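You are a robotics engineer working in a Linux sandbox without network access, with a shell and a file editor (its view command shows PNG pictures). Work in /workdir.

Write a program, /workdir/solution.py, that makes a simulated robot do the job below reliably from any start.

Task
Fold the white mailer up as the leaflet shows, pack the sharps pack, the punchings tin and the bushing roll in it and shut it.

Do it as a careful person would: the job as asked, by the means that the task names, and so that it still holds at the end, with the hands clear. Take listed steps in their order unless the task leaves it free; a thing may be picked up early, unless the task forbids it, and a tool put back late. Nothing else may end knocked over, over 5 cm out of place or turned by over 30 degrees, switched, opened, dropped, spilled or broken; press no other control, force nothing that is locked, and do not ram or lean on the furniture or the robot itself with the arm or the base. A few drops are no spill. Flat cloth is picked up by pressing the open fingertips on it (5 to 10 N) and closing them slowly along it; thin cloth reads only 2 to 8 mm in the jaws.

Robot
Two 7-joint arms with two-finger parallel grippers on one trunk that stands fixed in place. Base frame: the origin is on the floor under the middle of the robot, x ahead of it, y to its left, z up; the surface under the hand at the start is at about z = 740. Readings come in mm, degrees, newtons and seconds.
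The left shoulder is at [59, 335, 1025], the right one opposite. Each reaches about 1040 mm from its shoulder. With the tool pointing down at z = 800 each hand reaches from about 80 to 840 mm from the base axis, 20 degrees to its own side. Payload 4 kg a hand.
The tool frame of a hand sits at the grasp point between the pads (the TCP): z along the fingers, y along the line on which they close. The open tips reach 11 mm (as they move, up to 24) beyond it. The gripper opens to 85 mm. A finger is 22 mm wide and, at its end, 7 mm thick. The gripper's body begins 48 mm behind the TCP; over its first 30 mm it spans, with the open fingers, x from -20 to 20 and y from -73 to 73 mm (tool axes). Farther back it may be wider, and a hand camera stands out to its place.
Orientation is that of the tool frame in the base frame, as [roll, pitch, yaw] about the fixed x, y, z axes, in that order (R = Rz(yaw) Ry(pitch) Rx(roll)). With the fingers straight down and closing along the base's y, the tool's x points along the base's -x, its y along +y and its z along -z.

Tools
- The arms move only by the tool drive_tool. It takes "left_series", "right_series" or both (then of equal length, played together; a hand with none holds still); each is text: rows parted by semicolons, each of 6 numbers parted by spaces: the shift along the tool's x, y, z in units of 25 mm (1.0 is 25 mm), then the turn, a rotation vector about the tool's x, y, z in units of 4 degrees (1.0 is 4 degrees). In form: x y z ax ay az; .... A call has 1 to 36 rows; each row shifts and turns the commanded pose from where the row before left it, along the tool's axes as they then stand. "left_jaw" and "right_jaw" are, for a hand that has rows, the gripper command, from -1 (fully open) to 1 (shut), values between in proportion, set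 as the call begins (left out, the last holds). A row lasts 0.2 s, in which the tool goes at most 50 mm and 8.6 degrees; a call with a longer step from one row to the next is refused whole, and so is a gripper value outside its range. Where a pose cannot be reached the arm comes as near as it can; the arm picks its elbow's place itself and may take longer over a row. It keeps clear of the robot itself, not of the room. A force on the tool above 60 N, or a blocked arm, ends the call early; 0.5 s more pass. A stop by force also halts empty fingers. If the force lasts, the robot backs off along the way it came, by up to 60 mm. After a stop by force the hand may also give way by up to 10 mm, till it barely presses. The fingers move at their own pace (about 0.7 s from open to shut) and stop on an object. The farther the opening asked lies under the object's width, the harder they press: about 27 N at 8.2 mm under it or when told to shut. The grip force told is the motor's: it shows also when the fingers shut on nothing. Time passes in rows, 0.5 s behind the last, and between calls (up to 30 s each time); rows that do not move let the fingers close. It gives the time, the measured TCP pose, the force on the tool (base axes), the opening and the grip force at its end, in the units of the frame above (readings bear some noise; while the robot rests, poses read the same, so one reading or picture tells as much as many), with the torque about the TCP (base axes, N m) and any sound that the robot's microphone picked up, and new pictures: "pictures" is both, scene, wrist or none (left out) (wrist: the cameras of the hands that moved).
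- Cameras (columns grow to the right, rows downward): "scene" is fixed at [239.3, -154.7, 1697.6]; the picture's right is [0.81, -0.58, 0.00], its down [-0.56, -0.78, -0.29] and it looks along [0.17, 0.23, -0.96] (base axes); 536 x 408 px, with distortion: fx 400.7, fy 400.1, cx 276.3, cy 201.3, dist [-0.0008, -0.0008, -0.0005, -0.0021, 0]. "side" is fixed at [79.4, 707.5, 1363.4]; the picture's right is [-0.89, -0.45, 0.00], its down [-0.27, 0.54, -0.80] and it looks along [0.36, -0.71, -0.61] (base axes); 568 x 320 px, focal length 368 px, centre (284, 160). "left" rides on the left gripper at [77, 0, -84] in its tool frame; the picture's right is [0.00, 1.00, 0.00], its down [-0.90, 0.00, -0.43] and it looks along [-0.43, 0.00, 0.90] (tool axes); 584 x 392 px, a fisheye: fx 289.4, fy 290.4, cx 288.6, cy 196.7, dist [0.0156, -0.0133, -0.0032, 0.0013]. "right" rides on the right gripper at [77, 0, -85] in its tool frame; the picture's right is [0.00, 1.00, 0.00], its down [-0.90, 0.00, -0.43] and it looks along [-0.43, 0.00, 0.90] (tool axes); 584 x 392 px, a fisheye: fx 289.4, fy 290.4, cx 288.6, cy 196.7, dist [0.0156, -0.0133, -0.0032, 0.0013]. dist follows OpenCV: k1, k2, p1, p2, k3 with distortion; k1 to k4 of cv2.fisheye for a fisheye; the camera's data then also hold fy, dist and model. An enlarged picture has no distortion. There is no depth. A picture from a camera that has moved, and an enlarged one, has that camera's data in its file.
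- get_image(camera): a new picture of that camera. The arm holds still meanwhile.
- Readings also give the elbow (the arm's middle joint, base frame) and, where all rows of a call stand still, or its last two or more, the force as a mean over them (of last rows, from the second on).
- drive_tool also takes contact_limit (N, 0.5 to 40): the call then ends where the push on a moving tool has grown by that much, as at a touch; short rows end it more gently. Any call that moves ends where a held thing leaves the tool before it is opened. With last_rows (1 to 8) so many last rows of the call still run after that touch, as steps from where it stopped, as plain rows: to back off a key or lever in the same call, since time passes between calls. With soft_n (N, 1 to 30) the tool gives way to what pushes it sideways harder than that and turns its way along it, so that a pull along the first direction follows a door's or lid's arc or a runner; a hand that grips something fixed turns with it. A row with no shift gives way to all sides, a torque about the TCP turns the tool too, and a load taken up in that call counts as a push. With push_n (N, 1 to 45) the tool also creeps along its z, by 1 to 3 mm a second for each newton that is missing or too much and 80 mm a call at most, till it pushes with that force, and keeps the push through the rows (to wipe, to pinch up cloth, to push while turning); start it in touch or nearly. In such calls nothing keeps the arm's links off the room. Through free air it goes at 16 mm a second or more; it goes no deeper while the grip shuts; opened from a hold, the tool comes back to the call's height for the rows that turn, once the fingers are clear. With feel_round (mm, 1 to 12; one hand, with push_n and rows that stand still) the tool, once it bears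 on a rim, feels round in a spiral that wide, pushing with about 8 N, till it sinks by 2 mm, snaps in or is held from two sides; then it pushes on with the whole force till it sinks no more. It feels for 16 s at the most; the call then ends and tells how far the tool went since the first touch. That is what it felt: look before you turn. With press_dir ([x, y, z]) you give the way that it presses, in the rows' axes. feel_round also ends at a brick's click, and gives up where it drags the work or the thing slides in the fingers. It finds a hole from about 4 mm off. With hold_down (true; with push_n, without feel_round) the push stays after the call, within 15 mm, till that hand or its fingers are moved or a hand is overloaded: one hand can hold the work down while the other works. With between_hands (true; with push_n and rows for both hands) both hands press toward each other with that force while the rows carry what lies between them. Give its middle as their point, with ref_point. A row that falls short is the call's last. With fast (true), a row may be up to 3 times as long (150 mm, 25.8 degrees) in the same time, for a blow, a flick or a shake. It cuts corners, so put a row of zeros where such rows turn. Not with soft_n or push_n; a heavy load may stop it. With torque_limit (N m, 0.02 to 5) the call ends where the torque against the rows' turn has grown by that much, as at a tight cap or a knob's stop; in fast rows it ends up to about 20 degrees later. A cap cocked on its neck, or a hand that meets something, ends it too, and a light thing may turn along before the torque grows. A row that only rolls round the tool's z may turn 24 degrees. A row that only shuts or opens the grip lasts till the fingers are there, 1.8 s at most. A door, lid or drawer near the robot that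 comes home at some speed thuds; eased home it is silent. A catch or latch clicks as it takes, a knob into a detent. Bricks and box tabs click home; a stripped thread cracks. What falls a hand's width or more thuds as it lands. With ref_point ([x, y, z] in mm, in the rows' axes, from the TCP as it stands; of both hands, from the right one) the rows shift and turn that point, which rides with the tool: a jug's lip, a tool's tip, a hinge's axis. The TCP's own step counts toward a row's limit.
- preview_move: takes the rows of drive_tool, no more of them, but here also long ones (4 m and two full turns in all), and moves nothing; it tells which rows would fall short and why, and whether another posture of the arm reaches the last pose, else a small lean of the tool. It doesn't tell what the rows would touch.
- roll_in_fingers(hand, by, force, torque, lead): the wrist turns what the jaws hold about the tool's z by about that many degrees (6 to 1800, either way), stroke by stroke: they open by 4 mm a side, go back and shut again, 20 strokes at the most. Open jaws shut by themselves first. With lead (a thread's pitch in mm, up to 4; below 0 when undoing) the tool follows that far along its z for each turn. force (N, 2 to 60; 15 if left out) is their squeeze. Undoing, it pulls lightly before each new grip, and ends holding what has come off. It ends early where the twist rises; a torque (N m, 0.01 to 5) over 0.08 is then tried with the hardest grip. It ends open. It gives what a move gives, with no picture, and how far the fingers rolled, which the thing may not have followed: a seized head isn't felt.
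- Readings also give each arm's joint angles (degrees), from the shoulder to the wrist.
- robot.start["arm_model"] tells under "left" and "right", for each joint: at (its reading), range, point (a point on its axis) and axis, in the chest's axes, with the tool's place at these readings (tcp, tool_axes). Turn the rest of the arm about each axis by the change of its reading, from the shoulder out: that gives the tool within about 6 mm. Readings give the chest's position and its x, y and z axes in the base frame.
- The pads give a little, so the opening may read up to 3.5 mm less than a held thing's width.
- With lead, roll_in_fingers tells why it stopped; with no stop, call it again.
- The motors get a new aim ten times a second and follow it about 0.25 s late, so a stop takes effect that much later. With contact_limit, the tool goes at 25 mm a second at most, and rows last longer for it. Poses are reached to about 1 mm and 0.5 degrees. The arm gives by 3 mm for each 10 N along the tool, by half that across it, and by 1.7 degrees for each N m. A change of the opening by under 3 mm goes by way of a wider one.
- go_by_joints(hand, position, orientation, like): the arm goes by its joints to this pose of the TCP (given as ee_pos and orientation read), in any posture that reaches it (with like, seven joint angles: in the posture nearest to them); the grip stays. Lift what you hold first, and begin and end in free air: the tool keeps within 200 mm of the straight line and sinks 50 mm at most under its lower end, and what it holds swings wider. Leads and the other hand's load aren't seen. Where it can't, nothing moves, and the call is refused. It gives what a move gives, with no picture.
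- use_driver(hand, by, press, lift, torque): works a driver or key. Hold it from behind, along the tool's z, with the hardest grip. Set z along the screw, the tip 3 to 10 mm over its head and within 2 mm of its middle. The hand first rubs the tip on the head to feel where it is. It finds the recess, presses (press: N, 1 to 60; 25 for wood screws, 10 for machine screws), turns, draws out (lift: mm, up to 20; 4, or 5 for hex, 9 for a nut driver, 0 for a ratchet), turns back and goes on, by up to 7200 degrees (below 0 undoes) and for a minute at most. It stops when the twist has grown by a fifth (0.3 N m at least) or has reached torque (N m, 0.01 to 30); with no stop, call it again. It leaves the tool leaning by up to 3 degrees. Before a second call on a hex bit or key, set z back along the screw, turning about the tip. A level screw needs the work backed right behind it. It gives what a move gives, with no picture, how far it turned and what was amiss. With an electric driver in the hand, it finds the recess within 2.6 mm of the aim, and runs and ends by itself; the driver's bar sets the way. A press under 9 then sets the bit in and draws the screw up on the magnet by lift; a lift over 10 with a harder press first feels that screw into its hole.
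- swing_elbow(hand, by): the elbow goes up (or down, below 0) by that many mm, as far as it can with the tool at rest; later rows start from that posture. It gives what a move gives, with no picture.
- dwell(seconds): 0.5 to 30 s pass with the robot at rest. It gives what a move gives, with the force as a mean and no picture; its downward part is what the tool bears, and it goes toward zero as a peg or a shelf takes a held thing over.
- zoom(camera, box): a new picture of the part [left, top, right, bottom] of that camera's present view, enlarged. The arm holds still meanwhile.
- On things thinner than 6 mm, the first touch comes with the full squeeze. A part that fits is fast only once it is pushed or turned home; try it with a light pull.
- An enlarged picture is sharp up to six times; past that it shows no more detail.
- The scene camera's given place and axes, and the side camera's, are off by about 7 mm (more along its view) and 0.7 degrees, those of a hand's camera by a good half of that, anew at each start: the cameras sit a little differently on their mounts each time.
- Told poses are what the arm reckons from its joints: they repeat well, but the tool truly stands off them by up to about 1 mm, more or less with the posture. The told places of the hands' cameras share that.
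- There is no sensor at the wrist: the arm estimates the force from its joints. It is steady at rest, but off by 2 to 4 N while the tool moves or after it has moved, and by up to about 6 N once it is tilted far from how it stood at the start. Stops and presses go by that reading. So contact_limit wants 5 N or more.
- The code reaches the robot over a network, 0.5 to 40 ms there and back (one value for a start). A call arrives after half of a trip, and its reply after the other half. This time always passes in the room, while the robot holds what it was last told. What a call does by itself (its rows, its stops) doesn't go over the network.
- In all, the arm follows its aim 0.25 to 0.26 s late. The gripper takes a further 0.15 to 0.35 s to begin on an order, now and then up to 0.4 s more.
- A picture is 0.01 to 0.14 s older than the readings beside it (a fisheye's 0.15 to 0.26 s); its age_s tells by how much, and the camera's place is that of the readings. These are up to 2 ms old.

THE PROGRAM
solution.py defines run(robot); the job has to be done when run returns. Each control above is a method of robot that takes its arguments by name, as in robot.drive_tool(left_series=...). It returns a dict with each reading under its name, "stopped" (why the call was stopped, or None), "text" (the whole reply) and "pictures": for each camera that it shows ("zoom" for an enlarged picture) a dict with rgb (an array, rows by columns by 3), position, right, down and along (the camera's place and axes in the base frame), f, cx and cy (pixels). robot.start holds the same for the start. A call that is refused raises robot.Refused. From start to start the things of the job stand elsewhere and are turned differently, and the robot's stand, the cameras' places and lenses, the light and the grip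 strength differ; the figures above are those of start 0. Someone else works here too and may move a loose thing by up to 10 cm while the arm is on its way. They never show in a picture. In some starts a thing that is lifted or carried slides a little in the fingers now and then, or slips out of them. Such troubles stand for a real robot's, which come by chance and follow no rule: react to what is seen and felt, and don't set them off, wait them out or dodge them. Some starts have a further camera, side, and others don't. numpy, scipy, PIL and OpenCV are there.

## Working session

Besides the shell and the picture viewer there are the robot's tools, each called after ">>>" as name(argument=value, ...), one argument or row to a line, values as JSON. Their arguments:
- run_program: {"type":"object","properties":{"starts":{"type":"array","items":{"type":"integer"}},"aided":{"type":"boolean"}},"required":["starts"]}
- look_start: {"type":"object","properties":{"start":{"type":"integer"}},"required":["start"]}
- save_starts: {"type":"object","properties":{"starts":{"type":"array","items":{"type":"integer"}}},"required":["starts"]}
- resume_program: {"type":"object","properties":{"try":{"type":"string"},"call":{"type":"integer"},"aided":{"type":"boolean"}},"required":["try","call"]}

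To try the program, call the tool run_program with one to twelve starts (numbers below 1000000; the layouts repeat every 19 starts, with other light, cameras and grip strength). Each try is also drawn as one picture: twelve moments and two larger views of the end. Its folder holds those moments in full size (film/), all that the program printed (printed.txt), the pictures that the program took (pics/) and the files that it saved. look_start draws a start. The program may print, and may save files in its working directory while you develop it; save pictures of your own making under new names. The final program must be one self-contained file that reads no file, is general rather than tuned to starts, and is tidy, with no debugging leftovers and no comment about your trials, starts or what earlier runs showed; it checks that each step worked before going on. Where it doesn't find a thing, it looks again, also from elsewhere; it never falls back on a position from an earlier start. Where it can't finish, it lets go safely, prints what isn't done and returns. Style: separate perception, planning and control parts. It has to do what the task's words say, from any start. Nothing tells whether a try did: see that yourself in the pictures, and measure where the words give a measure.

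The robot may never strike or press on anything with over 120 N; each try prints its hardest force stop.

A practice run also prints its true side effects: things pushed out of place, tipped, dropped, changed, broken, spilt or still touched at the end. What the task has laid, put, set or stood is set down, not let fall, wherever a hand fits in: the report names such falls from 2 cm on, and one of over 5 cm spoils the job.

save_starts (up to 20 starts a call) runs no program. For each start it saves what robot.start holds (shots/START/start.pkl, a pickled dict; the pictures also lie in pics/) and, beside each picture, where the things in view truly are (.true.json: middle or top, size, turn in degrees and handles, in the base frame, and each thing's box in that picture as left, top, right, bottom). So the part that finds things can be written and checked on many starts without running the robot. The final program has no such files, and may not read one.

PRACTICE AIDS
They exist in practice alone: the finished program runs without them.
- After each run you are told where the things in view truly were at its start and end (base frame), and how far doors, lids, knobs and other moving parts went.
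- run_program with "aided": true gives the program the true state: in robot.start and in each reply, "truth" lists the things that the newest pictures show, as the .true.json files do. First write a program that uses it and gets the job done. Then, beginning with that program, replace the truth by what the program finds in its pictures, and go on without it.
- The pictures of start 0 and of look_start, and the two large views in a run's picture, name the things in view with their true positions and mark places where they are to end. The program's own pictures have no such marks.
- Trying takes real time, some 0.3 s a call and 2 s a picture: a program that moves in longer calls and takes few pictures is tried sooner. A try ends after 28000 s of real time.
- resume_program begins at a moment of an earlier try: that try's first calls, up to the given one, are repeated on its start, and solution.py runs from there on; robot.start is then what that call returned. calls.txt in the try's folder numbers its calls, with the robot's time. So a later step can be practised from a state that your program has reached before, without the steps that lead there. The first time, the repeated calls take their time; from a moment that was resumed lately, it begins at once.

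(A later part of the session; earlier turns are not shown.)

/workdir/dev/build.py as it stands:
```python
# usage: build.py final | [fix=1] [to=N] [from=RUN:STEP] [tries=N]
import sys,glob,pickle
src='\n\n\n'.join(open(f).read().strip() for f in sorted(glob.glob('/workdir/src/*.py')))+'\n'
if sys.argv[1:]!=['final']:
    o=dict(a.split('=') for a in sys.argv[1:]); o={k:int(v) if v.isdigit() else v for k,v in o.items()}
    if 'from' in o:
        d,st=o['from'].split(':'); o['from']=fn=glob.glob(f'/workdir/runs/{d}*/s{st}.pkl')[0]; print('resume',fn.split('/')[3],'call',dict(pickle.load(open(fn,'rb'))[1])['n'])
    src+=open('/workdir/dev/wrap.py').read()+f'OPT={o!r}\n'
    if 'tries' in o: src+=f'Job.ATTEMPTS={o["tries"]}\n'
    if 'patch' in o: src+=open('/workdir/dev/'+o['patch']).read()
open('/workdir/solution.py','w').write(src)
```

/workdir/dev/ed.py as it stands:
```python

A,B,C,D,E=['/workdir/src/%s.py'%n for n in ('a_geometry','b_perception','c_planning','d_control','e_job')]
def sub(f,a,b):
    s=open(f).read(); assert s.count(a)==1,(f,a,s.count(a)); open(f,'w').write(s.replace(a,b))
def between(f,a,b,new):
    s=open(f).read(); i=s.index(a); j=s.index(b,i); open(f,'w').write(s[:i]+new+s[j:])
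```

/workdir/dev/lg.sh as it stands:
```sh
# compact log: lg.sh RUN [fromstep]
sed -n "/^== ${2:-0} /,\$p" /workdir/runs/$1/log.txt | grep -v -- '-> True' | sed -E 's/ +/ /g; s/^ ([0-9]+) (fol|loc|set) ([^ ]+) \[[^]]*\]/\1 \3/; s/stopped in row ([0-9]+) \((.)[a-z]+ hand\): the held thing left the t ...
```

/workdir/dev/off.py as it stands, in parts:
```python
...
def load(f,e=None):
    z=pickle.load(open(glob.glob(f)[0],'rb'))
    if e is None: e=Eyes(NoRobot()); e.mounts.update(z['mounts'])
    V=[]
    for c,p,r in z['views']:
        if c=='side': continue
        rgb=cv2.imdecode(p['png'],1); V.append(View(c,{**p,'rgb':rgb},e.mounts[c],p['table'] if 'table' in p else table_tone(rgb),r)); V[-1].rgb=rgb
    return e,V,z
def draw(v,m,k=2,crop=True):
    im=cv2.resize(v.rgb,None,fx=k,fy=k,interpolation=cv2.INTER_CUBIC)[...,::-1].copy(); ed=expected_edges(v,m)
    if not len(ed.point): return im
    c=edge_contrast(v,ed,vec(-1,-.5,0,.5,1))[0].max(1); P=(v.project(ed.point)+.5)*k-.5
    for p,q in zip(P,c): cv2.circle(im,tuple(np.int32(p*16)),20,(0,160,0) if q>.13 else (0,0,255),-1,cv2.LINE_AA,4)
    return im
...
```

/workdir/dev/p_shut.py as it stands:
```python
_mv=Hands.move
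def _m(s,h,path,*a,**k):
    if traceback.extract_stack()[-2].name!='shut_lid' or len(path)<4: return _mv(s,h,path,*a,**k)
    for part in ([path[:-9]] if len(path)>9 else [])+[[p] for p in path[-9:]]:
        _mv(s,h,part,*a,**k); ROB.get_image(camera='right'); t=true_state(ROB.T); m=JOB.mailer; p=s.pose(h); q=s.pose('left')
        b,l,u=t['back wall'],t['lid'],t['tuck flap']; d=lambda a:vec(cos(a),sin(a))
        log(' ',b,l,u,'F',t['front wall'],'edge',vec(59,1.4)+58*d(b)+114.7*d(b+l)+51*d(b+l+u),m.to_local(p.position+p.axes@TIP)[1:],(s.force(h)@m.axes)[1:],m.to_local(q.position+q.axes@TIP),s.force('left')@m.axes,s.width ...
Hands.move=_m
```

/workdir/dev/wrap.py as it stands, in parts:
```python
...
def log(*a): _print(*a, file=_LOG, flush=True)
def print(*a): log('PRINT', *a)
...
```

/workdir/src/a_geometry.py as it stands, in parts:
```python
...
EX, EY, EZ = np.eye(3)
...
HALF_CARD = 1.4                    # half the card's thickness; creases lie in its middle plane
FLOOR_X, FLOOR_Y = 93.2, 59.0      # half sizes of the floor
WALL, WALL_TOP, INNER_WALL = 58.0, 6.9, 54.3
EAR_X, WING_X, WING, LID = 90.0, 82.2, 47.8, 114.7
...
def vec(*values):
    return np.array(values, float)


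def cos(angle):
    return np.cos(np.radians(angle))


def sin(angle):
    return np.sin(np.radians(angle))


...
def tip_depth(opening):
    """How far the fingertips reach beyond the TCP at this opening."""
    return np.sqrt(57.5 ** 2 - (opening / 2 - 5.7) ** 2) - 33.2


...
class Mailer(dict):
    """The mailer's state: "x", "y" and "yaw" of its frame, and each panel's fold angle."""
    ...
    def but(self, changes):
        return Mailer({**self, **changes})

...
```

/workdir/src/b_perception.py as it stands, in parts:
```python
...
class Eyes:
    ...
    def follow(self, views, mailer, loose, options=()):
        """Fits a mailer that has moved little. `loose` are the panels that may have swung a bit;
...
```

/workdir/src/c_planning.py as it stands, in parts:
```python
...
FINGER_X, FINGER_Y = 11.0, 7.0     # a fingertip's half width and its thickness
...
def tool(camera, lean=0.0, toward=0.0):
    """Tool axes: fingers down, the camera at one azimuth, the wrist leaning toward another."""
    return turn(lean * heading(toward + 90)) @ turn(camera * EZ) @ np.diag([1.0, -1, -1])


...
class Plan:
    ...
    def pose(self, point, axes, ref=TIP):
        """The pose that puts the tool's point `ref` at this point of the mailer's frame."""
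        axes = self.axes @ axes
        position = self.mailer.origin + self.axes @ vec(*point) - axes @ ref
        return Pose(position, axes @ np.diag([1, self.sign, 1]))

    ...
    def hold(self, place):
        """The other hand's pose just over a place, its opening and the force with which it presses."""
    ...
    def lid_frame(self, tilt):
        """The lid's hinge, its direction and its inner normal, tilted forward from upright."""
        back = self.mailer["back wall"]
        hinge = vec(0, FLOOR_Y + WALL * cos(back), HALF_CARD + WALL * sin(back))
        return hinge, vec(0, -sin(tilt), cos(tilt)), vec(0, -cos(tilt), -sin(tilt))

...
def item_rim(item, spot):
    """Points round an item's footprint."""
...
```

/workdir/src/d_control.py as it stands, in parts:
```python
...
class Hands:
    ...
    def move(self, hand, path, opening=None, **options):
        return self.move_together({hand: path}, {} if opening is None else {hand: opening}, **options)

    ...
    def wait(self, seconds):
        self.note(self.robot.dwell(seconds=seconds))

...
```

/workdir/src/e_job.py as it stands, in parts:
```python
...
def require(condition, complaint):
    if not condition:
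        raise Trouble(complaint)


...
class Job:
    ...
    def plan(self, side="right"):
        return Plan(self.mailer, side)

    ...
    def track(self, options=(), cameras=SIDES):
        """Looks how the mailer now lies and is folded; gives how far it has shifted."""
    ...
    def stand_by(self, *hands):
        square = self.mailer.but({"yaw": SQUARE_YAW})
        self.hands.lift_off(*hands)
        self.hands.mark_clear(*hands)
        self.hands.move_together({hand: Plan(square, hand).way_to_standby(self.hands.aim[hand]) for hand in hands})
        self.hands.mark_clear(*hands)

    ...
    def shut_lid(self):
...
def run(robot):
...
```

View /workdir/dev/m0.png

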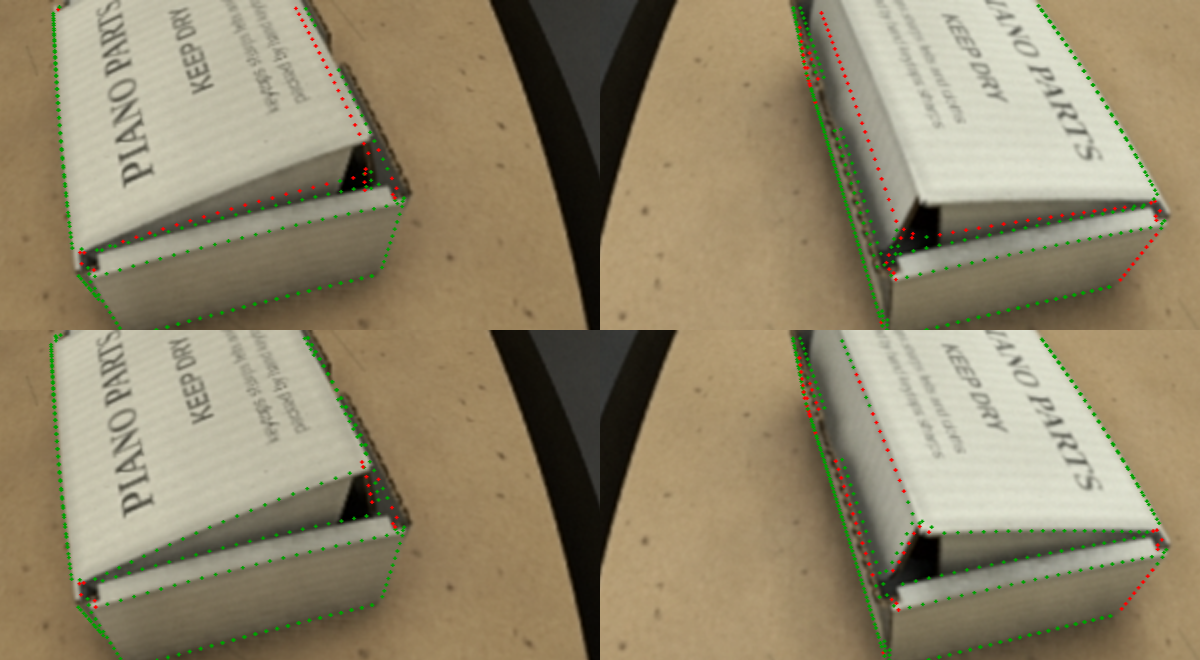

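```bash
cd /workdir && python - <<'EOF'
exec(open('dev/ed.py').read())
between(C,'    def lid_close(','def item_rim(','''    def lid_finger(self, point, which, opening):
        """Places the tip of the front (-1) or the rear (1) finger, with the jaws along the lid."""
        ref = vec(-FINGER_X, which * (opening + FINGER_Y) / 2, tip_depth(opening))
        return self.pose(point, tool(180, 25), ref)

    def lid_close(self, opening):
        """The front finger brings the lid over by its tuck flap. Then the rear one keeps the lid
        down while the front one draws the flap in behind the front wall. Gives the way there
        and the stroke."""
        def at(tilt, tuck, aside=0.0):
            hinge, along, _ = self.lid_frame(tilt)
            _, flap, inward = self.lid_frame(tilt + tuck)
            radius = min(32, (opening - 3 * HALF_CARD) * cos(tilt) / sin(tuck))
            clear = HALF_CARD + FINGER_Y / 2 * abs(flap[2])
            point = hinge + LID * along + radius * flap - clear * inward + aside * EX
            return self.lid_finger(point, -1, opening)

        start = min(self.lid_tilt - 10, 30)
        stroke = [at(tilt, 50) for tilt in np.arange(start + 5, 50, 6)]
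        stroke += [at(*key) for key in ((51, 50), (53, 60), (55, 72), (56, 84), (57, 96), (58, 106),
                                        (60, 112), (64, 112), (68, 108), (72, 102))]
        return [at(start, 45, 160), at(start, 45)], stroke

    def lid_press(self, opening):
        """The rear finger presses the tucked lid level, the front one clear of the box.
        Gives the stroke and the way off."""
        def at(aside, height):
            return self.lid_finger((aside, opening - FLOOR_Y - 13, height), 1, opening)

        return [at(0, 76), at(0, WALL)], [at(0, 190), at(130, 190)]


''')
between(E,'    def shut_lid(','def run(','''    def shut_lid(self):
        self.hold("right", "on the far side wall")
        self.track()
        way_there, stroke = self.plan().lid_close(64)
        press, way_off = self.plan().lid_press(64)
        if self.mailer["tuck flap"] < 80:
            self.hands.move("right", way_there, 64)
            self.hands.move("right", stroke, step=12)
        else:
            self.hands.move("right", way_off[::-1], 64)
        self.hands.move("right", press, step=6)
        self.hands.wait(8)
        self.hands.move("right", way_off)
        self.stand_by("right")
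        self.stand_by("left")
        self.mailer.update({"lid": 180 - self.mailer["back wall"], "tuck flap": 86})
        self.loose = {"lid"}
        self.track([{"lid": lid, "tuck flap": 86 if lid > 68 else 52} for lid in range(-40, 100, 2)])
        require(self.plan().lid_tilt > 86, "it did not stay down")


''')
EOF
sed -i 's/or len(path)<4/or not k.get("step")/' dev/p_shut.py; python dev/build.py fix=1 tries=2 patch=p_shut.py from=041_start4:15
```

```text
resume 041_start4 call 534
```

>>> resume_program(
  try="041_start4",
  call=534,
  aided=true,
)

```text
start 4: the program ran to its end; ended at 762 s after 48 calls; force stops 0; side effects: none; picture: runs/043_start4/film.png
truly, at the start (base frame, mm): white mailer middle [319.0, 162.0, 741.0], turned -64.0 degrees; sharps pack middle [500.0, -91.0, 748.0], turned -3.0 degrees; white mailer inside top [323.0, 164.0, 743.0], turned -64.0 degrees; punchings tin middle [576.0, 47.0, 749.0], turned -41.0 degrees; bushing roll middle [611.0, -81.0, 748.0], turned -70.0 degrees; small cleaner bottle middle [487.0, -450.0, 786.0], turned -90.0 degrees; care kit case middle [417.0, -245.0, 754.0], turned -90.0 degrees; polish bottle middle [497.0, -540.0, 791.0], turned -90.0 degrees; white mailer lid middle [476.0, 239.0, 741.0], turned to -0.0 degrees (shut 90.0, open 0.0); white mailer left lid wing middle [431.0, 333.0, 741.0], turned to 0.0 degrees (shut 90.0, open 0.0); humidity gauge middle [347.0, -450.0, 755.0], turned -90.0 degrees; white mailer tuck flap middle [550.0, 276.0, 741.0], turned to -0.0 degrees (shut 90.0, open 0.0); white mailer back wall middle [398.0, 201.0, 741.0], turned to -0.0 degrees (shut 90.0, open 0.0); oil bottle middle [392.0, -535.0, 780.0], turned -90.0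 degrees; white mailer left back ear middle [346.0, 305.0, 741.0], turned to 0.0 degrees (shut 90.0, open 0.0); white mailer right lid wing middle [523.0, 147.0, 741.0], turned to 0.0 degrees (shut 90.0, open 0.0)
truly, at the end (base frame, mm): white mailer middle [376.0, 152.0, 741.0], turned -90.0 degrees; sharps pack middle [407.0, 150.0, 751.0], turned -89.0 degrees; white mailer inside top [380.0, 152.0, 743.0], turned -90.0 degrees; punchings tin middle [360.0, 196.0, 752.0], turned -39.0 degrees; bushing roll middle [359.0, 128.0, 751.0], turned -45.0 degrees; white mailer right wall top middle [377.0, 62.0, 800.0], turned to 89.5 degrees (shut 90.0, open 0.0); white mailer left wall top middle [376.0, 242.0, 800.0], turned to 86.8 degrees (shut 90.0, open 0.0); white mailer right outer wall middle [377.0, 58.0, 771.0], turned to 89.5 degrees (shut 90.0, open 0.0); white mailer left outer wall middle [376.0, 245.0, 771.0], turned to 89.5 degrees (shut 90.0, open 0.0); white mailer right inner wall middle [377.0, 66.0, 771.0], turned to 89.8 degrees (shut 90.0, open 0.0); white mailer right lid wing middle [377.0, 71.0, 777.0], turned to 92.5 degrees (shut 90.0, open 0.0); white mailer left inner wall middle [376.0, 238.0, 771.0], turned to 92.4 degrees (shut 90.0, open 0.0); white mailer left lid wing middle [375.0, 233.0, 777.0], turned to 93.5 degrees (shut 90.0, open 0.0); white mailer lid middle [377.0, 152.0, 798.0], turned to 90.0 degrees (shut 90.0, open 0.0); white mailer tuck flap middle [320.0, 152.0, 771.0], turned to 89.4 degrees (shut 90.0, open 0.0); white mailer front wall middle [315.0, 152.0, 770.0], turned to 86.1 degrees (shut 90.0, open 0.0)
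truly, parts that move: white mailer lid turns from 90 (shut) to 0 (open) degrees: -0 at the start, -22.9 to 90.1 on the way, 90 at the end; white mailer left lid wing turns from 90 (shut) to 0 (open) degrees: 0 at the start, 0 to 93.6 on the way, 93.5 at the end; white mailer tuck flap turns from 90 (shut) to 0 (open) degrees: -0 at the start, -0 to 110.3 on the way, 89.4 at the end; white mailer back wall turns from 90 (shut) to 0 (open) degrees: -0 at the start, -0 to 91.3 on the way, 91.3 at the end; white mailer left back ear turns from 90 (shut) to 0 (open) degrees: 0 at the start, 0 to 91 on the way, 89.5 at the end; white mailer right lid wing turns from 90 (shut) to 0 (open) degrees: 0 at the start, 0 to 92.5 on the way, 92.5 at the end; white mailer left wall top turns from 90 (shut) to 0 (open) degrees: 86.5 at the start, 86.5 to 86.8 on the way, 86.8 at the end; white mailer right wall top turns from 90 (shut) to 0 (open) degrees: 89.7 at the start, 89.5 to 89.7 on the way, 89.5 at the end
```

```bash
cd /workdir; sh dev/lg.sh 043_start4 16
```

```text
== 16 shut the lid
538 0.73/372 e [0.5 -0.3 -0. ] F=87 B=85 lid=-24(-23) tuck=47(48) LFe=91(90) LBe=92(90) RFe=91(90) RBe=92 Lo=90(90) Lt=86(86) Li=93(93) Ro=90(90) Rt=88(90) Ri=91(90) Lw=9
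546 0.71/295 e [0.8 0.2 0.6]
 85.8 45.3 74.5 F 86.8 edge [-58.1 123.6] [-19.4 126.6] [2. 3.] [-93.7 0.7 47.7] [-6. -1.9 26.6] 78.8
 85.8 50.9 74.3 F 86.8 edge [-63.9 111.6] [-20.9 117.5] [2.1 3.2] [-93.6 0.8 47.7] [-6.1 -1.8 26.4] 78.8
 85.8 50.3 86.1 F 86.8 edge [-57.2 104.5] [-20.2 107.4] [1.4 3.7] [-93.6 0.8 47.7] [-5.3 -0.9 26.3] 78.8
 85.8 52.0 90.1 F 86.8 edge [-55.9 98.4] [-18.3 102.8] [-0.8 6. ] [-93.6 0.8 47.7] [-5.4 -0.7 26.5] 78.8
 85.8 54.1 96.7 F 86.8 edge [-52.6 90.5] [-15.2 96.8] [-0.8 6.3] [-93.5 0.8 47.7] [-4.8 -1.1 26.5] 78.8
 85.7 55.6 104.2 F 86.8 edge [-47.3 84.5] [-11.2 92. ] [0.6 5.5] [-93.5 0.8 47.7] [-4.4 -1.2 26.1] 78.8
 85.7 57.3 109.3 F 86.8 edge [-43.8 79.7] [-8.6 87.9] [1.7 5.8] [-93.5 0.8 47.7] [-5.1 -0.5 25.6] 78.8
 85.7 58.9 110.3 F 86.8 edge [-43.4 76.4] [-8.4 85.2] [2.9 8.2] [-93.5 0.8 47.7] [-5.1 -0.7 26. ] 78.8
 85.8 62.3 108.0 F 86.8 edge [-46.4 70.3] [-10.5 82.7] [5.4 7.8] [-93.4 0.8 47.7] [-5.1 -0.6 25.9] 78.8
 85.8 66.3 105.8 F 86.8 edge [-48.8 63. ] [-12.6 79.9] [6.1 6.8] [-93.4 0.8 47.7] [-5.1 -0.8 25.9] 78.8
 568 !! held r4
 85.8 73.1 99.1 F 86.1 edge [-54.4 50.7] [-42.1 77.5] [4.9 1.8] [-92.5 0.9 44.8] [-2.2 -0.1 23.3] 84.0
 85.8 89.7 89.7 F 86.1 edge [-55.4 17.4] [-44. 58.6] [0.3 2.2] [-92.4 1. 44.4] [-3.2 0.7 22.7] 84.8
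 577 !! held l3
582 0.44/232 e [1.7 -0.2 0.5] lid=95(90) tuck=86(89)
```

```bash
cd /workdir && cat > dev/t8.py <<'EOF'
exec(open('/workdir/dev/off.py').read())
e,V,z=load('runs/043_start4/p0582*'); m=Mailer(z['args'][0])
for b in (84,88,91):
  for l in (180,170,165):
    f=e.follow(V,m.but({'back wall':b,'lid':l-b}),['lid','back wall']); print(b,l,*['%.1f'%f.mailer[k] for k in('x','y','yaw','back wall','lid')],'%.2f %d %.0f'%(*f[1:],f.merit))
f=e.follow(V,m.but({'back wall':88,'lid':92}),['lid','back wall'])
cv2.imwrite('dev/m0.png',np.hstack([draw(v,f.mailer)[:330,300:900] for v in V]))
EOF
python dev/t8.py
```

```text
84 180 377.8 151.8 -89.3 92.6 86.6 0.62 317 179
84 170 377.9 151.8 -89.3 92.7 86.5 0.62 318 181
84 165 377.7 151.8 -89.4 92.3 77.3 0.53 300 117
88 180 377.9 151.8 -89.3 92.8 86.5 0.61 312 171
88 170 378.0 151.8 -89.3 92.8 86.3 0.62 318 182
88 165 378.0 151.8 -89.3 92.8 86.3 0.62 316 178
91 180 377.9 151.8 -89.3 92.8 86.5 0.61 313 172
91 170 378.0 151.8 -89.3 92.8 86.3 0.61 311 170
91 165 377.9 151.8 -89.4 92.7 86.1 0.62 315 178
```

View /workdir/dev/m0.png

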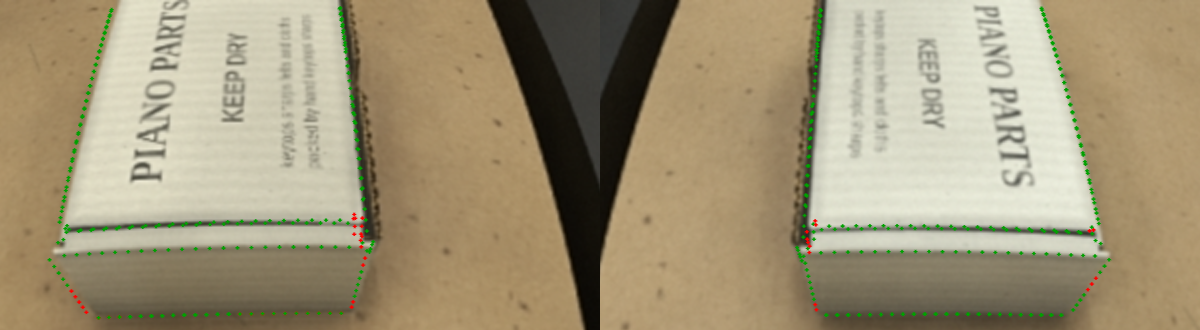

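```bash
cd /workdir && python - <<'EOF'
exec(open('dev/ed.py').read())
sub(E,'''        self.mailer.update({"lid": 180 - self.mailer["back wall"], "tuck flap": 86})
        self.loose = {"lid"}
''','''        self.mailer.update({"back wall": 89, "lid": 91, "tuck flap": 88})
        self.loose = {"front wall", "back wall", "lid"}
''')
sub(E,'"tuck flap": 86 if lid > 68','"tuck flap": 88 if lid > 64')
EOF
cat > dev/sum.sh <<'EOF'
# trouble summary: sum.sh RUNNUMBER
for d in /workdir/runs/$1_*; do echo "--- $(basename $d) $(tail -1 $d/log.txt) held:$(grep -c 'held thing' $d/log.txt) clicks:$(grep -c 'click' $d/log.txt) minsup:$(grep -oE 'fol [0-9.]+' $d/log.txt | sort | head -2 | cut -c5- | tr '\n' ' ')"; grep -E 'PRINT|OVERR|Error|!!|None' $d/log.txt | grep -v 'held thing\|click' | sed -E 's/ +/ /g' | cut -c1-170; done
EOF
python dev/build.py fix=0
```

```text
(no output)
```

>>> run_program(
  starts=[0,2,5,6,12,15],
  aided=true,
)

```text
start 0: the program ran to its end; ended at 722 s after 477 calls; force stops 0; side effects: none; picture: runs/044_start0/film.png
truly, at the start (base frame, mm): white mailer middle [350.0, 154.0, 741.0], turned -103.0 degrees; sharps pack middle [571.0, -112.0, 748.0], turned -138.0 degrees; white mailer inside top [354.0, 153.0, 743.0], turned -103.0 degrees; punchings tin middle [428.0, -92.0, 749.0], turned -154.0 degrees; bushing roll middle [351.0, -126.0, 748.0], turned -115.0 degrees; white mailer left lid wing middle [544.0, 215.0, 741.0], turned to 0.0 degrees (shut 90.0, open 0.0); white mailer left back ear middle [460.0, 248.0, 741.0], turned to 0.0 degrees (shut 90.0, open 0.0); care kit case middle [467.0, -295.0, 754.0], turned -90.0 degrees; white mailer lid middle [520.0, 115.0, 741.0], turned to -0.0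 degrees (shut 90.0, open 0.0); white mailer back wall middle [436.0, 134.0, 741.0], turned to -0.0 degrees (shut 90.0, open 0.0); white mailer left outer wall middle [377.0, 273.0, 741.0], turned to -0.0 degrees (shut 90.0, open 0.0); white mailer tuck flap middle [601.0, 97.0, 741.0], turned to -0.0 degrees (shut 90.0, open 0.0); white mailer left wall top middle [384.0, 305.0, 741.0], turned to 0.0 degrees (shut 90.0, open 0.0); white mailer left inner wall middle [391.0, 336.0, 741.0], turned to 0.0 degrees (shut 90.0, open 0.0); white mailer right lid wing middle [498.0, 14.0, 741.0], turned to 0.0 degrees (shut 90.0, open 0.0); white mailer right back ear middle [409.0, 21.0, 741.0], turned to 0.0 degrees (shut 90.0, open 0.0)
truly, at the end (base frame, mm): white mailer middle [400.0, 177.0, 741.0], turned -90.0 degrees; sharps pack middle [431.0, 172.0, 751.0], turned -91.0 degrees; white mailer inside top [404.0, 177.0, 743.0], turned -90.0 degrees; punchings tin middle [384.0, 218.0, 752.0], turned -153.0 degrees; bushing roll middle [381.0, 153.0, 751.0], turned -111.0 degrees; white mailer right wall top middle [400.0, 87.0, 800.0], turned to 89.6 degrees (shut 90.0, open 0.0); white mailer left wall top middle [401.0, 267.0, 800.0], turned to 87.9 degrees (shut 90.0, open 0.0); white mailer right front ear middle [365.0, 87.0, 771.0], turned to 89.5 degrees (shut 90.0, open 0.0); white mailer right outer wall middle [400.0, 83.0, 771.0], turned to 89.5 degrees (shut 90.0, open 0.0); white mailer left front ear middle [366.0, 267.0, 771.0], turned to 89.5 degrees (shut 90.0, open 0.0); white mailer left outer wall middle [401.0, 270.0, 771.0], turned to 89.5 degrees (shut 90.0, open 0.0); white mailer right inner wall middle [400.0, 90.0, 771.0], turned to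 89.7 degrees (shut 90.0, open 0.0); white mailer right lid wing middle [400.0, 96.0, 776.0], turned to 93.7 degrees (shut 90.0, open 0.0); white mailer left inner wall middle [400.0, 263.0, 771.0], turned to 91.4 degrees (shut 90.0, open 0.0); white mailer left lid wing middle [400.0, 257.0, 776.0], turned to 93.8 degrees (shut 90.0, open 0.0); white mailer right back ear middle [432.0, 87.0, 769.0], turned to 89.5 degrees (shut 90.0, open 0.0)
truly, parts that move: white mailer left lid wing turns from 90 (shut) to 0 (open) degrees: 0 at the start, 0 to 160.9 on the way, 93.8 at the end; white mailer left back ear turns from 90 (shut) to 0 (open) degrees: 0 at the start, -12.7 to 155.6 on the way, 89.5 at the end; white mailer lid turns from 90 (shut) to 0 (open) degrees: -0 at the start, -52.1 to 90.8 on the way, 90.8 at the end; white mailer back wall turns from 90 (shut) to 0 (open) degrees: -0 at the start, -0 to 147 on the way, 91.3 at the end; white mailer left outer wall turns from 90 (shut) to 0 (open) degrees: -0 at the start, -0 to 90.5 on the way, 89.5 at the end; white mailer tuck flap turns from 90 (shut) to 0 (open) degrees: -0 at the start, -0.1 to 107.2 on the way, 88.7 at the end; white mailer left wall top turns from 90 (shut) to 0 (open) degrees: 0 at the start, -0.5 to 99.1 on the way, 87.9 at the end; white mailer left inner wall turns from 90 (shut) to 0 (open) degrees: 0 at the start, 0 to 110.9 on the way, 91.4 at the end

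start 2: the program ran to its end; ended at 733 s after 498 calls; force stops 0; side effects: none; picture: runs/044_start2/film.png
truly, at the start (base frame, mm): white mailer middle [439.0, 148.0, 741.0], turned -57.0 degrees; sharps pack middle [375.0, -113.0, 748.0], turned -76.0 degrees; white mailer inside top [442.0, 150.0, 743.0], turned -57.0 degrees; punchings tin middle [589.0, -165.0, 749.0], turned -10.0 degrees; bushing roll middle [505.0, -149.0, 748.0], turned -35.0 degrees; care kit case middle [467.0, -345.0, 754.0], turned -90.0 degrees; white mailer front wall middle [365.0, 101.0, 741.0], turned to 0.0 degrees (shut 90.0, open 0.0); white mailer back wall middle [513.0, 196.0, 741.0], turned to -0.0 degrees (shut 90.0, open 0.0); white mailer right outer wall middle [505.0, 45.0, 741.0], turned to -0.0 degrees (shut 90.0, open 0.0); white mailer left outer wall middle [372.0, 251.0, 741.0], turned to -0.0 degrees (shut 90.0, open 0.0); white mailer right front ear middle [429.0, 4.0, 741.0], turned to -0.0 degrees (shut 90.0, open 0.0); white mailer left front ear middle [303.0, 199.0, 741.0], turned to -0.0 degrees (shut 90.0, open 0.0); white mailer right back ear middle [575.0, 98.0, 741.0], turned to 0.0 degrees (shut 90.0, open 0.0); white mailer left back ear middle [449.0, 293.0, 741.0], turned to 0.0 degrees (shut 90.0, open 0.0); white mailer right inner wall middle [540.0, -9.0, 741.0], turned to 0.0 degrees (shut 90.0, open 0.0); white mailer right wall top middle [523.0, 18.0, 741.0], turned to 0.0 degrees (shut 90.0, open 0.0)
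truly, at the end (base frame, mm): white mailer middle [410.0, 154.0, 741.0], turned -89.0 degrees; sharps pack middle [444.0, 152.0, 751.0], turned -89.0 degrees; white mailer inside top [414.0, 154.0, 743.0], turned -89.0 degrees; bushing roll middle [393.0, 130.0, 751.0], turned -30.0 degrees; white mailer right wall top middle [411.0, 64.0, 799.0], turned to 92.6 degrees (shut 90.0, open 0.0); white mailer left wall top middle [409.0, 244.0, 799.0], turned to 90.6 degrees (shut 90.0, open 0.0); white mailer right front ear middle [378.0, 63.0, 770.0], turned to 89.5 degrees (shut 90.0, open 0.0); white mailer right outer wall middle [411.0, 60.0, 771.0], turned to 89.5 degrees (shut 90.0, open 0.0); white mailer left outer wall middle [409.0, 248.0, 771.0], turned to 89.5 degrees (shut 90.0, open 0.0); white mailer left front ear middle [376.0, 244.0, 770.0], turned to 89.5 degrees (shut 90.0, open 0.0); white mailer right inner wall middle [411.0, 68.0, 771.0], turned to 86.7 degrees (shut 90.0, open 0.0); white mailer right lid wing middle [413.0, 74.0, 777.0], turned to 95.5 degrees (shut 90.0, open 0.0); white mailer left inner wall middle [409.0, 240.0, 771.0], turned to 88.7 degrees (shut 90.0, open 0.0); white mailer left lid wing middle [411.0, 234.0, 777.0], turned to 95.7 degrees (shut 90.0, open 0.0); white mailer right back ear middle [445.0, 64.0, 770.0], turned to 89.5 degrees (shut 90.0, open 0.0); white mailer left back ear middle [443.0, 245.0, 770.0], turned to 89.5 degrees (shut 90.0, open 0.0)
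truly, parts that move: white mailer front wall turns from 90 (shut) to 0 (open) degrees: 0 at the start, 0 to 150.3 on the way, 88.6 at the end; white mailer back wall turns from 90 (shut) to 0 (open) degrees: -0 at the start, -0 to 151.5 on the way, 88.6 at the end; white mailer right outer wall turns from 90 (shut) to 0 (open) degrees: -0 at the start, -0 to 90.5 on the way, 89.5 at the end; white mailer left outer wall turns from 90 (shut) to 0 (open) degrees: -0 at the start, -0 to 90.5 on the way, 89.5 at the end; white mailer right front ear turns from 90 (shut) to 0 (open) degrees: -0 at the start, -42.2 to 157.3 on the way, 89.5 at the end; white mailer left front ear turns from 90 (shut) to 0 (open) degrees: -0 at the start, -42.2 to 158.1 on the way, 89.5 at the end; white mailer right back ear turns from 90 (shut) to 0 (open) degrees: 0 at the start, -46.7 to 154.9 on the way, 89.5 at the end; white mailer left back ear turns from 90 (shut) to 0 (open) degrees: 0 at the start, -22.8 to 155.7 on the way, 89.5 at the end

start 5: the program ran to its end; ended at 712 s after 475 calls; force stops 0; side effects: none; picture: runs/044_start5/film.png
truly, at the start (base frame, mm): white mailer middle [504.0, 156.0, 741.0], turned -55.0 degrees; sharps pack middle [691.0, -172.0, 748.0], turned -70.0 degrees; white mailer inside top [508.0, 159.0, 743.0], turned -55.0 degrees; punchings tin middle [474.0, -176.0, 749.0], turned -30.0 degrees; bushing roll middle [379.0, -196.0, 748.0], turned 123.0 degrees; care kit case middle [517.0, -345.0, 754.0], turned -90.0 degrees; white mailer back wall middle [577.0, 207.0, 741.0], turned to -0.0 degrees (shut 90.0, open 0.0); white mailer front wall middle [432.0, 106.0, 741.0], turned to 0.0 degrees (shut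 90.0, open 0.0); white mailer left outer wall middle [434.0, 257.0, 741.0], turned to -0.0 degrees (shut 90.0, open 0.0); white mailer left back ear middle [509.0, 301.0, 741.0], turned to 0.0 degrees (shut 90.0, open 0.0); white mailer right outer wall middle [574.0, 56.0, 741.0], turned to -0.0 degrees (shut 90.0, open 0.0); white mailer right back ear middle [642.0, 111.0, 741.0], turned to 0.0 degrees (shut 90.0, open 0.0); white mailer left wall top middle [416.0, 284.0, 741.0], turned to 0.0 degrees (shut 90.0, open 0.0); white mailer left front ear middle [367.0, 202.0, 741.0], turned to -0.0 degrees (shut 90.0, open 0.0); white mailer lid middle [648.0, 256.0, 741.0], turned to -0.0 degrees (shut 90.0, open 0.0); white mailer right front ear middle [499.0, 12.0, 741.0], turned to -0.0 degrees (shut 90.0, open 0.0)
truly, at the end (base frame, mm): white mailer middle [426.0, 103.0, 741.0], turned -87.0 degrees; sharps pack middle [457.0, 103.0, 751.0], turned -87.0 degrees; white mailer inside top [430.0, 104.0, 743.0], turned -87.0 degrees; punchings tin middle [406.0, 145.0, 752.0], turned -24.0 degrees; bushing roll middle [409.0, 76.0, 751.0], turned -172.0 degrees; white mailer left wall top middle [421.0, 193.0, 800.0], turned to 86.2 degrees (shut 90.0, open 0.0); white mailer right wall top middle [431.0, 13.0, 799.0], turned to 91.1 degrees (shut 90.0, open 0.0); white mailer right front ear middle [398.0, 11.0, 770.0], turned to 89.5 degrees (shut 90.0, open 0.0); white mailer left outer wall middle [421.0, 197.0, 771.0], turned to 89.5 degrees (shut 90.0, open 0.0); white mailer right outer wall middle [431.0, 10.0, 771.0], turned to 89.5 degrees (shut 90.0, open 0.0); white mailer left front ear middle [388.0, 191.0, 770.0], turned to 89.5 degrees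 (shut 90.0, open 0.0); white mailer left inner wall middle [422.0, 190.0, 771.0], turned to 93.1 degrees (shut 90.0, open 0.0); white mailer right inner wall middle [431.0, 17.0, 771.0], turned to 88.1 degrees (shut 90.0, open 0.0); white mailer right lid wing middle [433.0, 23.0, 776.0], turned to 93.2 degrees (shut 90.0, open 0.0); white mailer left lid wing middle [424.0, 184.0, 776.0], turned to 94.4 degrees (shut 90.0, open 0.0); white mailer left back ear middle [455.0, 195.0, 770.0], turned to 89.5 degrees (shut 90.0, open 0.0)
truly, parts that move: white mailer back wall turns from 90 (shut) to 0 (open) degrees: -0 at the start, -0 to 146.9 on the way, 89.1 at the end; white mailer front wall turns from 90 (shut) to 0 (open) degrees: 0 at the start, 0 to 150.7 on the way, 88.7 at the end; white mailer left outer wall turns from 90 (shut) to 0 (open) degrees: -0 at the start, -0 to 90.5 on the way, 89.5 at the end; white mailer left back ear turns from 90 (shut) to 0 (open) degrees: 0 at the start, -12.6 to 156.9 on the way, 89.5 at the end; white mailer right outer wall turns from 90 (shut) to 0 (open) degrees: -0 at the start, -0 to 90.5 on the way, 89.5 at the end; white mailer right back ear turns from 90 (shut) to 0 (open) degrees: 0 at the start, -27.9 to 154.8 on the way, 89.5 at the end; white mailer left wall top turns from 90 (shut) to 0 (open) degrees: 0 at the start, 0 to 98.4 on the way, 86.2 at the end; white mailer left front ear turns from 90 (shut) to 0 (open) degrees: -0 at the start, -43.8 to 157.2 on the way, 89.5 at the end

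start 6: the program ran to its end; ended at 855 s after 559 calls; force stops 0; side effects: none; picture: runs/044_start6/film.png
truly, at the start (base frame, mm): white mailer middle [445.0, 15.0, 741.0], turned -83.0 degrees; sharps pack middle [455.0, -265.0, 748.0], turned -119.0 degrees; white mailer inside top [449.0, 15.0, 743.0], turned -83.0 degrees; punchings tin middle [337.0, -214.0, 749.0], turned -16.0 degrees; bushing roll middle [562.0, -224.0, 748.0], turned 79.0 degrees; care kit case middle [517.0, -445.0, 754.0], turned -90.0 degrees; white mailer front wall middle [358.0, 5.0, 741.0], turned to 0.0 degrees (shut 90.0, open 0.0); white mailer left front ear middle [346.0, 120.0, 741.0], turned to -0.0 degrees (shut 90.0, open 0.0); white mailer left outer wall middle [431.0, 136.0, 741.0], turned to -0.0 degrees (shut 90.0, open 0.0); white mailer right front ear middle [373.0, -111.0, 741.0], turned to -0.0 degrees (shut 90.0, open 0.0); white mailer left wall top middle [428.0, 169.0, 741.0], turned to 0.0 degrees (shut 90.0, open 0.0); white mailer back wall middle [533.0, 25.0, 741.0], turned to -0.0 degrees (shut 90.0, open 0.0); white mailer right outer wall middle [459.0, -107.0, 741.0], turned to -0.0 degrees (shut 90.0, open 0.0); white mailer left inner wall middle [424.0, 200.0, 741.0], turned to 0.0 degrees (shut 90.0, open 0.0); white mailer left back ear middle [518.0, 140.0, 741.0], turned to 0.0 degrees (shut 90.0, open 0.0); white mailer right inner wall middle [467.0, -171.0, 741.0], turned to 0.0 degrees (shut 90.0, open 0.0)
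truly, at the end (base frame, mm): white mailer middle [412.0, 48.0, 741.0], turned -94.0 degrees; sharps pack middle [440.0, 45.0, 751.0], turned -93.0 degrees; white mailer inside top [416.0, 48.0, 743.0], turned -94.0 degrees; punchings tin middle [397.0, 90.0, 752.0], turned -13.0 degrees; bushing roll middle [392.0, 25.0, 751.0], turned 80.0 degrees; white mailer right wall top middle [406.0, -42.0, 800.0], turned to 85.9 degrees (shut 90.0, open 0.0); white mailer right lid wing middle [409.0, -32.0, 818.0], turned to 94.9 degrees (shut 90.0, open 0.0); white mailer left wall top middle [418.0, 138.0, 800.0], turned to 87.7 degrees (shut 90.0, open 0.0); white mailer left lid wing middle [420.0, 128.0, 818.0], turned to 94.3 degrees (shut 90.0, open 0.0); white mailer left front ear middle [385.0, 141.0, 770.0], turned to 89.5 degrees (shut 90.0, open 0.0); white mailer right outer wall middle [406.0, -45.0, 771.0], turned to 89.5 degrees (shut 90.0, open 0.0); white mailer left outer wall middle [419.0, 142.0, 771.0], turned to 89.5 degrees (shut 90.0, open 0.0); white mailer right front ear middle [372.0, -39.0, 770.0], turned to 89.5 degrees (shut 90.0, open 0.0); white mailer right inner wall middle [406.0, -38.0, 771.0], turned to 93.4 degrees (shut 90.0, open 0.0); white mailer left inner wall middle [418.0, 135.0, 771.0], turned to 91.5 degrees (shut 90.0, open 0.0); white mailer right back ear middle [440.0, -44.0, 771.0], turned to 89.5 degrees (shut 90.0, open 0.0)
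truly, parts that move: white mailer front wall turns from 90 (shut) to 0 (open) degrees: 0 at the start, 0 to 149.8 on the way, 88.3 at the end; white mailer left front ear turns from 90 (shut) to 0 (open) degrees: -0 at the start, -40.1 to 158.7 on the way, 89.5 at the end; white mailer left outer wall turns from 90 (shut) to 0 (open) degrees: -0 at the start, -0 to 90.6 on the way, 89.5 at the end; white mailer right front ear turns from 90 (shut) to 0 (open) degrees: -0 at the start, -40.1 to 158.9 on the way, 89.5 at the end; white mailer left wall top turns from 90 (shut) to 0 (open) degrees: 0 at the start, -1.1 to 98.6 on the way, 87.7 at the end; white mailer back wall turns from 90 (shut) to 0 (open) degrees: -0 at the start, -0 to 146.9 on the way, 86.9 at the end; white mailer right outer wall turns from 90 (shut) to 0 (open) degrees: -0 at the start, -0 to 90.5 on the way, 89.5 at the end; white mailer left inner wall turns from 90 (shut) to 0 (open) degrees: 0 at the start, 0 to 109.5 on the way, 91.5 at the end
Not done: shut the lid

start 12: the program ran to its end; ended at 602 s after 421 calls; force stops 0; side effects: none; picture: runs/044_start12/film.png
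truly, at the start (base frame, mm): white mailer middle [359.0, 120.0, 741.0], turned -109.0 degrees; sharps pack middle [478.0, -191.0, 748.0], turned -65.0 degrees; white mailer inside top [363.0, 119.0, 743.0], turned -109.0 degrees; punchings tin middle [273.0, -175.0, 749.0], turned -165.0 degrees; bushing roll middle [564.0, -161.0, 748.0], turned -14.0 degrees; white mailer right lid wing middle [492.0, -34.0, 741.0], turned to 0.0 degrees (shut 90.0, open 0.0); white mailer left outer wall middle [398.0, 236.0, 741.0], turned to -0.0 degrees (shut 90.0, open 0.0); white mailer left back ear middle [478.0, 202.0, 741.0], turned to 0.0 degrees (shut 90.0, open 0.0); white mailer left wall top middle [409.0, 267.0, 741.0], turned to 0.0 degrees (shut 90.0, open 0.0); white mailer back wall middle [443.0, 92.0, 741.0], turned to -0.0 degrees (shut 90.0, open 0.0); white mailer left inner wall middle [419.0, 297.0, 741.0], turned to 0.0 degrees (shut 90.0, open 0.0); care kit case middle [417.0, -395.0, 754.0], turned -90.0 degrees; white mailer right back ear middle [404.0, -18.0, 741.0], turned to 0.0 degrees (shut 90.0, open 0.0); white mailer left front ear middle [314.0, 258.0, 741.0], turned to -0.0 degrees (shut 90.0, open 0.0); white mailer left lid wing middle [559.0, 161.0, 741.0], turned to 0.0 degrees (shut 90.0, open 0.0); white mailer front wall middle [276.0, 148.0, 741.0], turned to 0.0 degrees (shut 90.0, open 0.0)
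truly, at the end (base frame, mm): white mailer middle [409.0, 99.0, 741.0], turned -91.0 degrees; sharps pack middle [410.0, 98.0, 751.0], turned -92.0 degrees; white mailer inside top [413.0, 99.0, 743.0], turned -91.0 degrees; punchings tin middle [273.0, -175.0, 749.0], turned -165.0 degrees; bushing roll middle [564.0, -161.0, 748.0], turned -14.0 degrees; white mailer left wall top middle [411.0, 189.0, 800.0], turned to 89.1 degrees (shut 90.0, open 0.0); white mailer right wall top middle [407.0, 9.0, 799.0], turned to 92.6 degrees (shut 90.0, open 0.0); white mailer left front ear middle [378.0, 190.0, 769.0], turned to 89.5 degrees (shut 90.0, open 0.0); white mailer left outer wall middle [411.0, 193.0, 771.0], turned to 89.5 degrees (shut 90.0, open 0.0); white mailer right outer wall middle [406.0, 6.0, 771.0], turned to 89.5 degrees (shut 90.0, open 0.0); white mailer right front ear middle [374.0, 10.0, 769.0], turned to 89.5 degrees (shut 90.0, open 0.0); white mailer left inner wall middle [410.0, 186.0, 771.0], turned to 90.2 degrees (shut 90.0, open 0.0); white mailer right inner wall middle [407.0, 13.0, 771.0], turned to 86.6 degrees (shut 90.0, open 0.0); white mailer right lid wing middle [483.0, 17.0, 860.0], turned to 94.5 degrees (shut 90.0, open 0.0); white mailer right back ear middle [442.0, 8.0, 771.0], turned to 89.5 degrees (shut 90.0, open 0.0); white mailer left back ear middle [446.0, 189.0, 771.0], turned to 89.5 degrees (shut 90.0, open 0.0)
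truly, parts that move: white mailer right lid wing turns from 90 (shut) to 0 (open) degrees: 0 at the start, -0.2 to 162.5 on the way, 94.5 at the end; white mailer left outer wall turns from 90 (shut) to 0 (open) degrees: -0 at the start, -0 to 90.5 on the way, 89.5 at the end; white mailer left back ear turns from 90 (shut) to 0 (open) degrees: 0 at the start, -20.7 to 157.6 on the way, 89.5 at the end; white mailer left wall top turns from 90 (shut) to 0 (open) degrees: 0 at the start, -1.7 to 98.7 on the way, 89.1 at the end; white mailer back wall turns from 90 (shut) to 0 (open) degrees: -0 at the start, -0.1 to 150.5 on the way, 85.7 at the end; white mailer left inner wall turns from 90 (shut) to 0 (open) degrees: 0 at the start, 0 to 108.5 on the way, 90.2 at the end; white mailer right back ear turns from 90 (shut) to 0 (open) degrees: 0 at the start, -42.9 to 156.9 on the way, 89.5 at the end; white mailer left front ear turns from 90 (shut) to 0 (open) degrees: -0 at the start, -52.7 to 156.2 on the way, 89.5 at the end
Not done: pack the punchings tin

start 15: the program ran to its end; ended at 741 s after 477 calls; force stops 0; side effects: none; picture: runs/044_start15/film.png
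truly, at the start (base frame, mm): white mailer middle [485.0, 4.0, 741.0], turned -27.0 degrees; sharps pack middle [689.0, -244.0, 748.0], turned -179.0 degrees; white mailer inside top [487.0, 7.0, 743.0], turned -27.0 degrees; punchings tin middle [387.0, -170.0, 749.0], turned 72.0 degrees; bushing roll middle [341.0, -241.0, 748.0], turned 88.0 degrees; care kit case middle [467.0, -395.0, 754.0], turned -90.0 degrees; small cleaner bottle middle [537.0, -600.0, 786.0], turned -90.0 degrees; humidity gauge middle [397.0, -600.0, 755.0], turned -90.0 degrees; white mailer back wall middle [525.0, 82.0, 741.0], turned to -0.0 degrees (shut 90.0, open 0.0); white mailer right front ear middle [548.0, -127.0, 741.0], turned to -0.0 degrees (shut 90.0, open 0.0); white mailer right back ear middle [628.0, 27.0, 741.0], turned to 0.0 degrees (shut 90.0, open 0.0); white mailer lid middle [565.0, 159.0, 741.0], turned to -0.0 degrees (shut 90.0, open 0.0); white mailer right outer wall middle [593.0, -53.0, 741.0], turned to -0.0 degrees (shut 90.0, open 0.0); white mailer right lid wing middle [657.0, 112.0, 741.0], turned to 0.0 degrees (shut 90.0, open 0.0); white mailer left back ear middle [421.0, 134.0, 741.0], turned to 0.0 degrees (shut 90.0, open 0.0); white mailer right wall top middle [622.0, -67.0, 741.0], turned to 0.0 degrees (shut 90.0, open 0.0)
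truly, at the end (base frame, mm): white mailer middle [410.0, 105.0, 741.0], turned -89.0 degrees; sharps pack middle [441.0, 103.0, 751.0], turned 91.0 degrees; white mailer inside top [414.0, 105.0, 743.0], turned -89.0 degrees; punchings tin middle [395.0, 148.0, 752.0], turned 78.0 degrees; bushing roll middle [393.0, 80.0, 751.0], turned 133.0 degrees; white mailer right wall top middle [412.0, 15.0, 800.0], turned to 89.5 degrees (shut 90.0, open 0.0); white mailer left wall top middle [409.0, 196.0, 800.0], turned to 89.0 degrees (shut 90.0, open 0.0); white mailer right front ear middle [378.0, 15.0, 771.0], turned to 89.5 degrees (shut 90.0, open 0.0); white mailer right outer wall middle [412.0, 12.0, 771.0], turned to 89.5 degrees (shut 90.0, open 0.0); white mailer left outer wall middle [409.0, 199.0, 771.0], turned to 89.5 degrees (shut 90.0, open 0.0); white mailer left front ear middle [374.0, 195.0, 771.0], turned to 89.5 degrees (shut 90.0, open 0.0); white mailer right inner wall middle [412.0, 19.0, 771.0], turned to 89.8 degrees (shut 90.0, open 0.0); white mailer right lid wing middle [414.0, 25.0, 777.0], turned to 93.5 degrees (shut 90.0, open 0.0); white mailer left inner wall middle [409.0, 192.0, 771.0], turned to 90.3 degrees (shut 90.0, open 0.0); white mailer left lid wing middle [411.0, 186.0, 777.0], turned to 93.0 degrees (shut 90.0, open 0.0); white mailer left back ear middle [443.0, 196.0, 770.0], turned to 89.5 degrees (shut 90.0, open 0.0)
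truly, parts that move: white mailer back wall turns from 90 (shut) to 0 (open) degrees: -0 at the start, -0 to 146.7 on the way, 88.3 at the end; white mailer right front ear turns from 90 (shut) to 0 (open) degrees: -0 at the start, -30.3 to 160 on the way, 89.5 at the end; white mailer right back ear turns from 90 (shut) to 0 (open) degrees: 0 at the start, -27.9 to 155.8 on the way, 89.5 at the end; white mailer lid turns from 90 (shut) to 0 (open) degrees: -0 at the start, -49.2 to 93 on the way, 93 at the end; white mailer right outer wall turns from 90 (shut) to 0 (open) degrees: -0 at the start, -0 to 90.5 on the way, 89.5 at the end; white mailer right lid wing turns from 90 (shut) to 0 (open) degrees: 0 at the start, 0 to 160.6 on the way, 93.5 at the end; white mailer left back ear turns from 90 (shut) to 0 (open) degrees: 0 at the start, -11.8 to 154.7 on the way, 89.5 at the end; white mailer right wall top turns from 90 (shut) to 0 (open) degrees: 0 at the start, -1 to 98.7 on the way, 89.5 at the end
```

```bash
cd /workdir; sh dev/sum.sh 044
```

```text
--- 044_start0    -> True n 477 t722 cpu2 held:6 clicks:2 minsup:0.50 0.52 
 383 find_on_desk punchings tin None score 0.06 e [428.0, -92.0, 749.0] 0
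 421 find_on_desk bushing roll None score 0.12 e [351.0, -126.0, 748.0] 0
--- 044_start12    -> False n 421 t602 cpu3 held:7 clicks:2 minsup:0.19 0.50 
 350 find_on_desk sharps pack None score 0.14 e [478.0, -191.0, 748.0] 0
PRINT Could not pack the punchings tin: there is no room for it in the box
PRINT Could not pack the punchings tin: there is no room for it in the box
PRINT Could not pack the punchings tin: there is no room for it in the box
PRINT Could not pack the punchings tin: there is no room for it in the box
--- 044_start15    -> True n 477 t741 cpu2 held:11 clicks:2 minsup:0.51 0.53 
 389 find_on_desk punchings tin None score 0.04 e [387.0, -170.0, 749.0] 0
--- 044_start2    -> True n 498 t733 cpu1 held:8 clicks:2 minsup:0.62 0.64 
 356 find_on_desk sharps pack None score 0.17 e [374.0, -150.0, 748.0] 0
 367 find_near sharps pack None score 0.23 e [404.0, -67.0, 748.0] 0
 405 find_on_desk punchings tin None score 0.28 e [589.0, -165.0, 749.0] 0
 443 find_on_desk bushing roll None score 0.00 e [505.0, -149.0, 748.0] 0
--- 044_start5    -> True n 475 t712 cpu2 held:9 clicks:2 minsup:0.46 0.52 
 388 find_on_desk punchings tin None score 0.04 e [474.0, -176.0, 749.0] 0
--- 044_start6    -> False n 559 t855 cpu6 held:10 clicks:2 minsup:0.56 0.62 
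 340 find_on_desk sharps pack None score 0.05 e [455.0, -265.0, 748.0] 0
 378 find_on_desk punchings tin None score 0.05 e [337.0, -214.0, 749.0] 0
PRINT Could not shut the lid: it did not stay down
PRINT Could not shut the lid: it did not stay down
PRINT Could not shut the lid: it did not stay down
PRINT Could not shut the lid: it did not stay down
```

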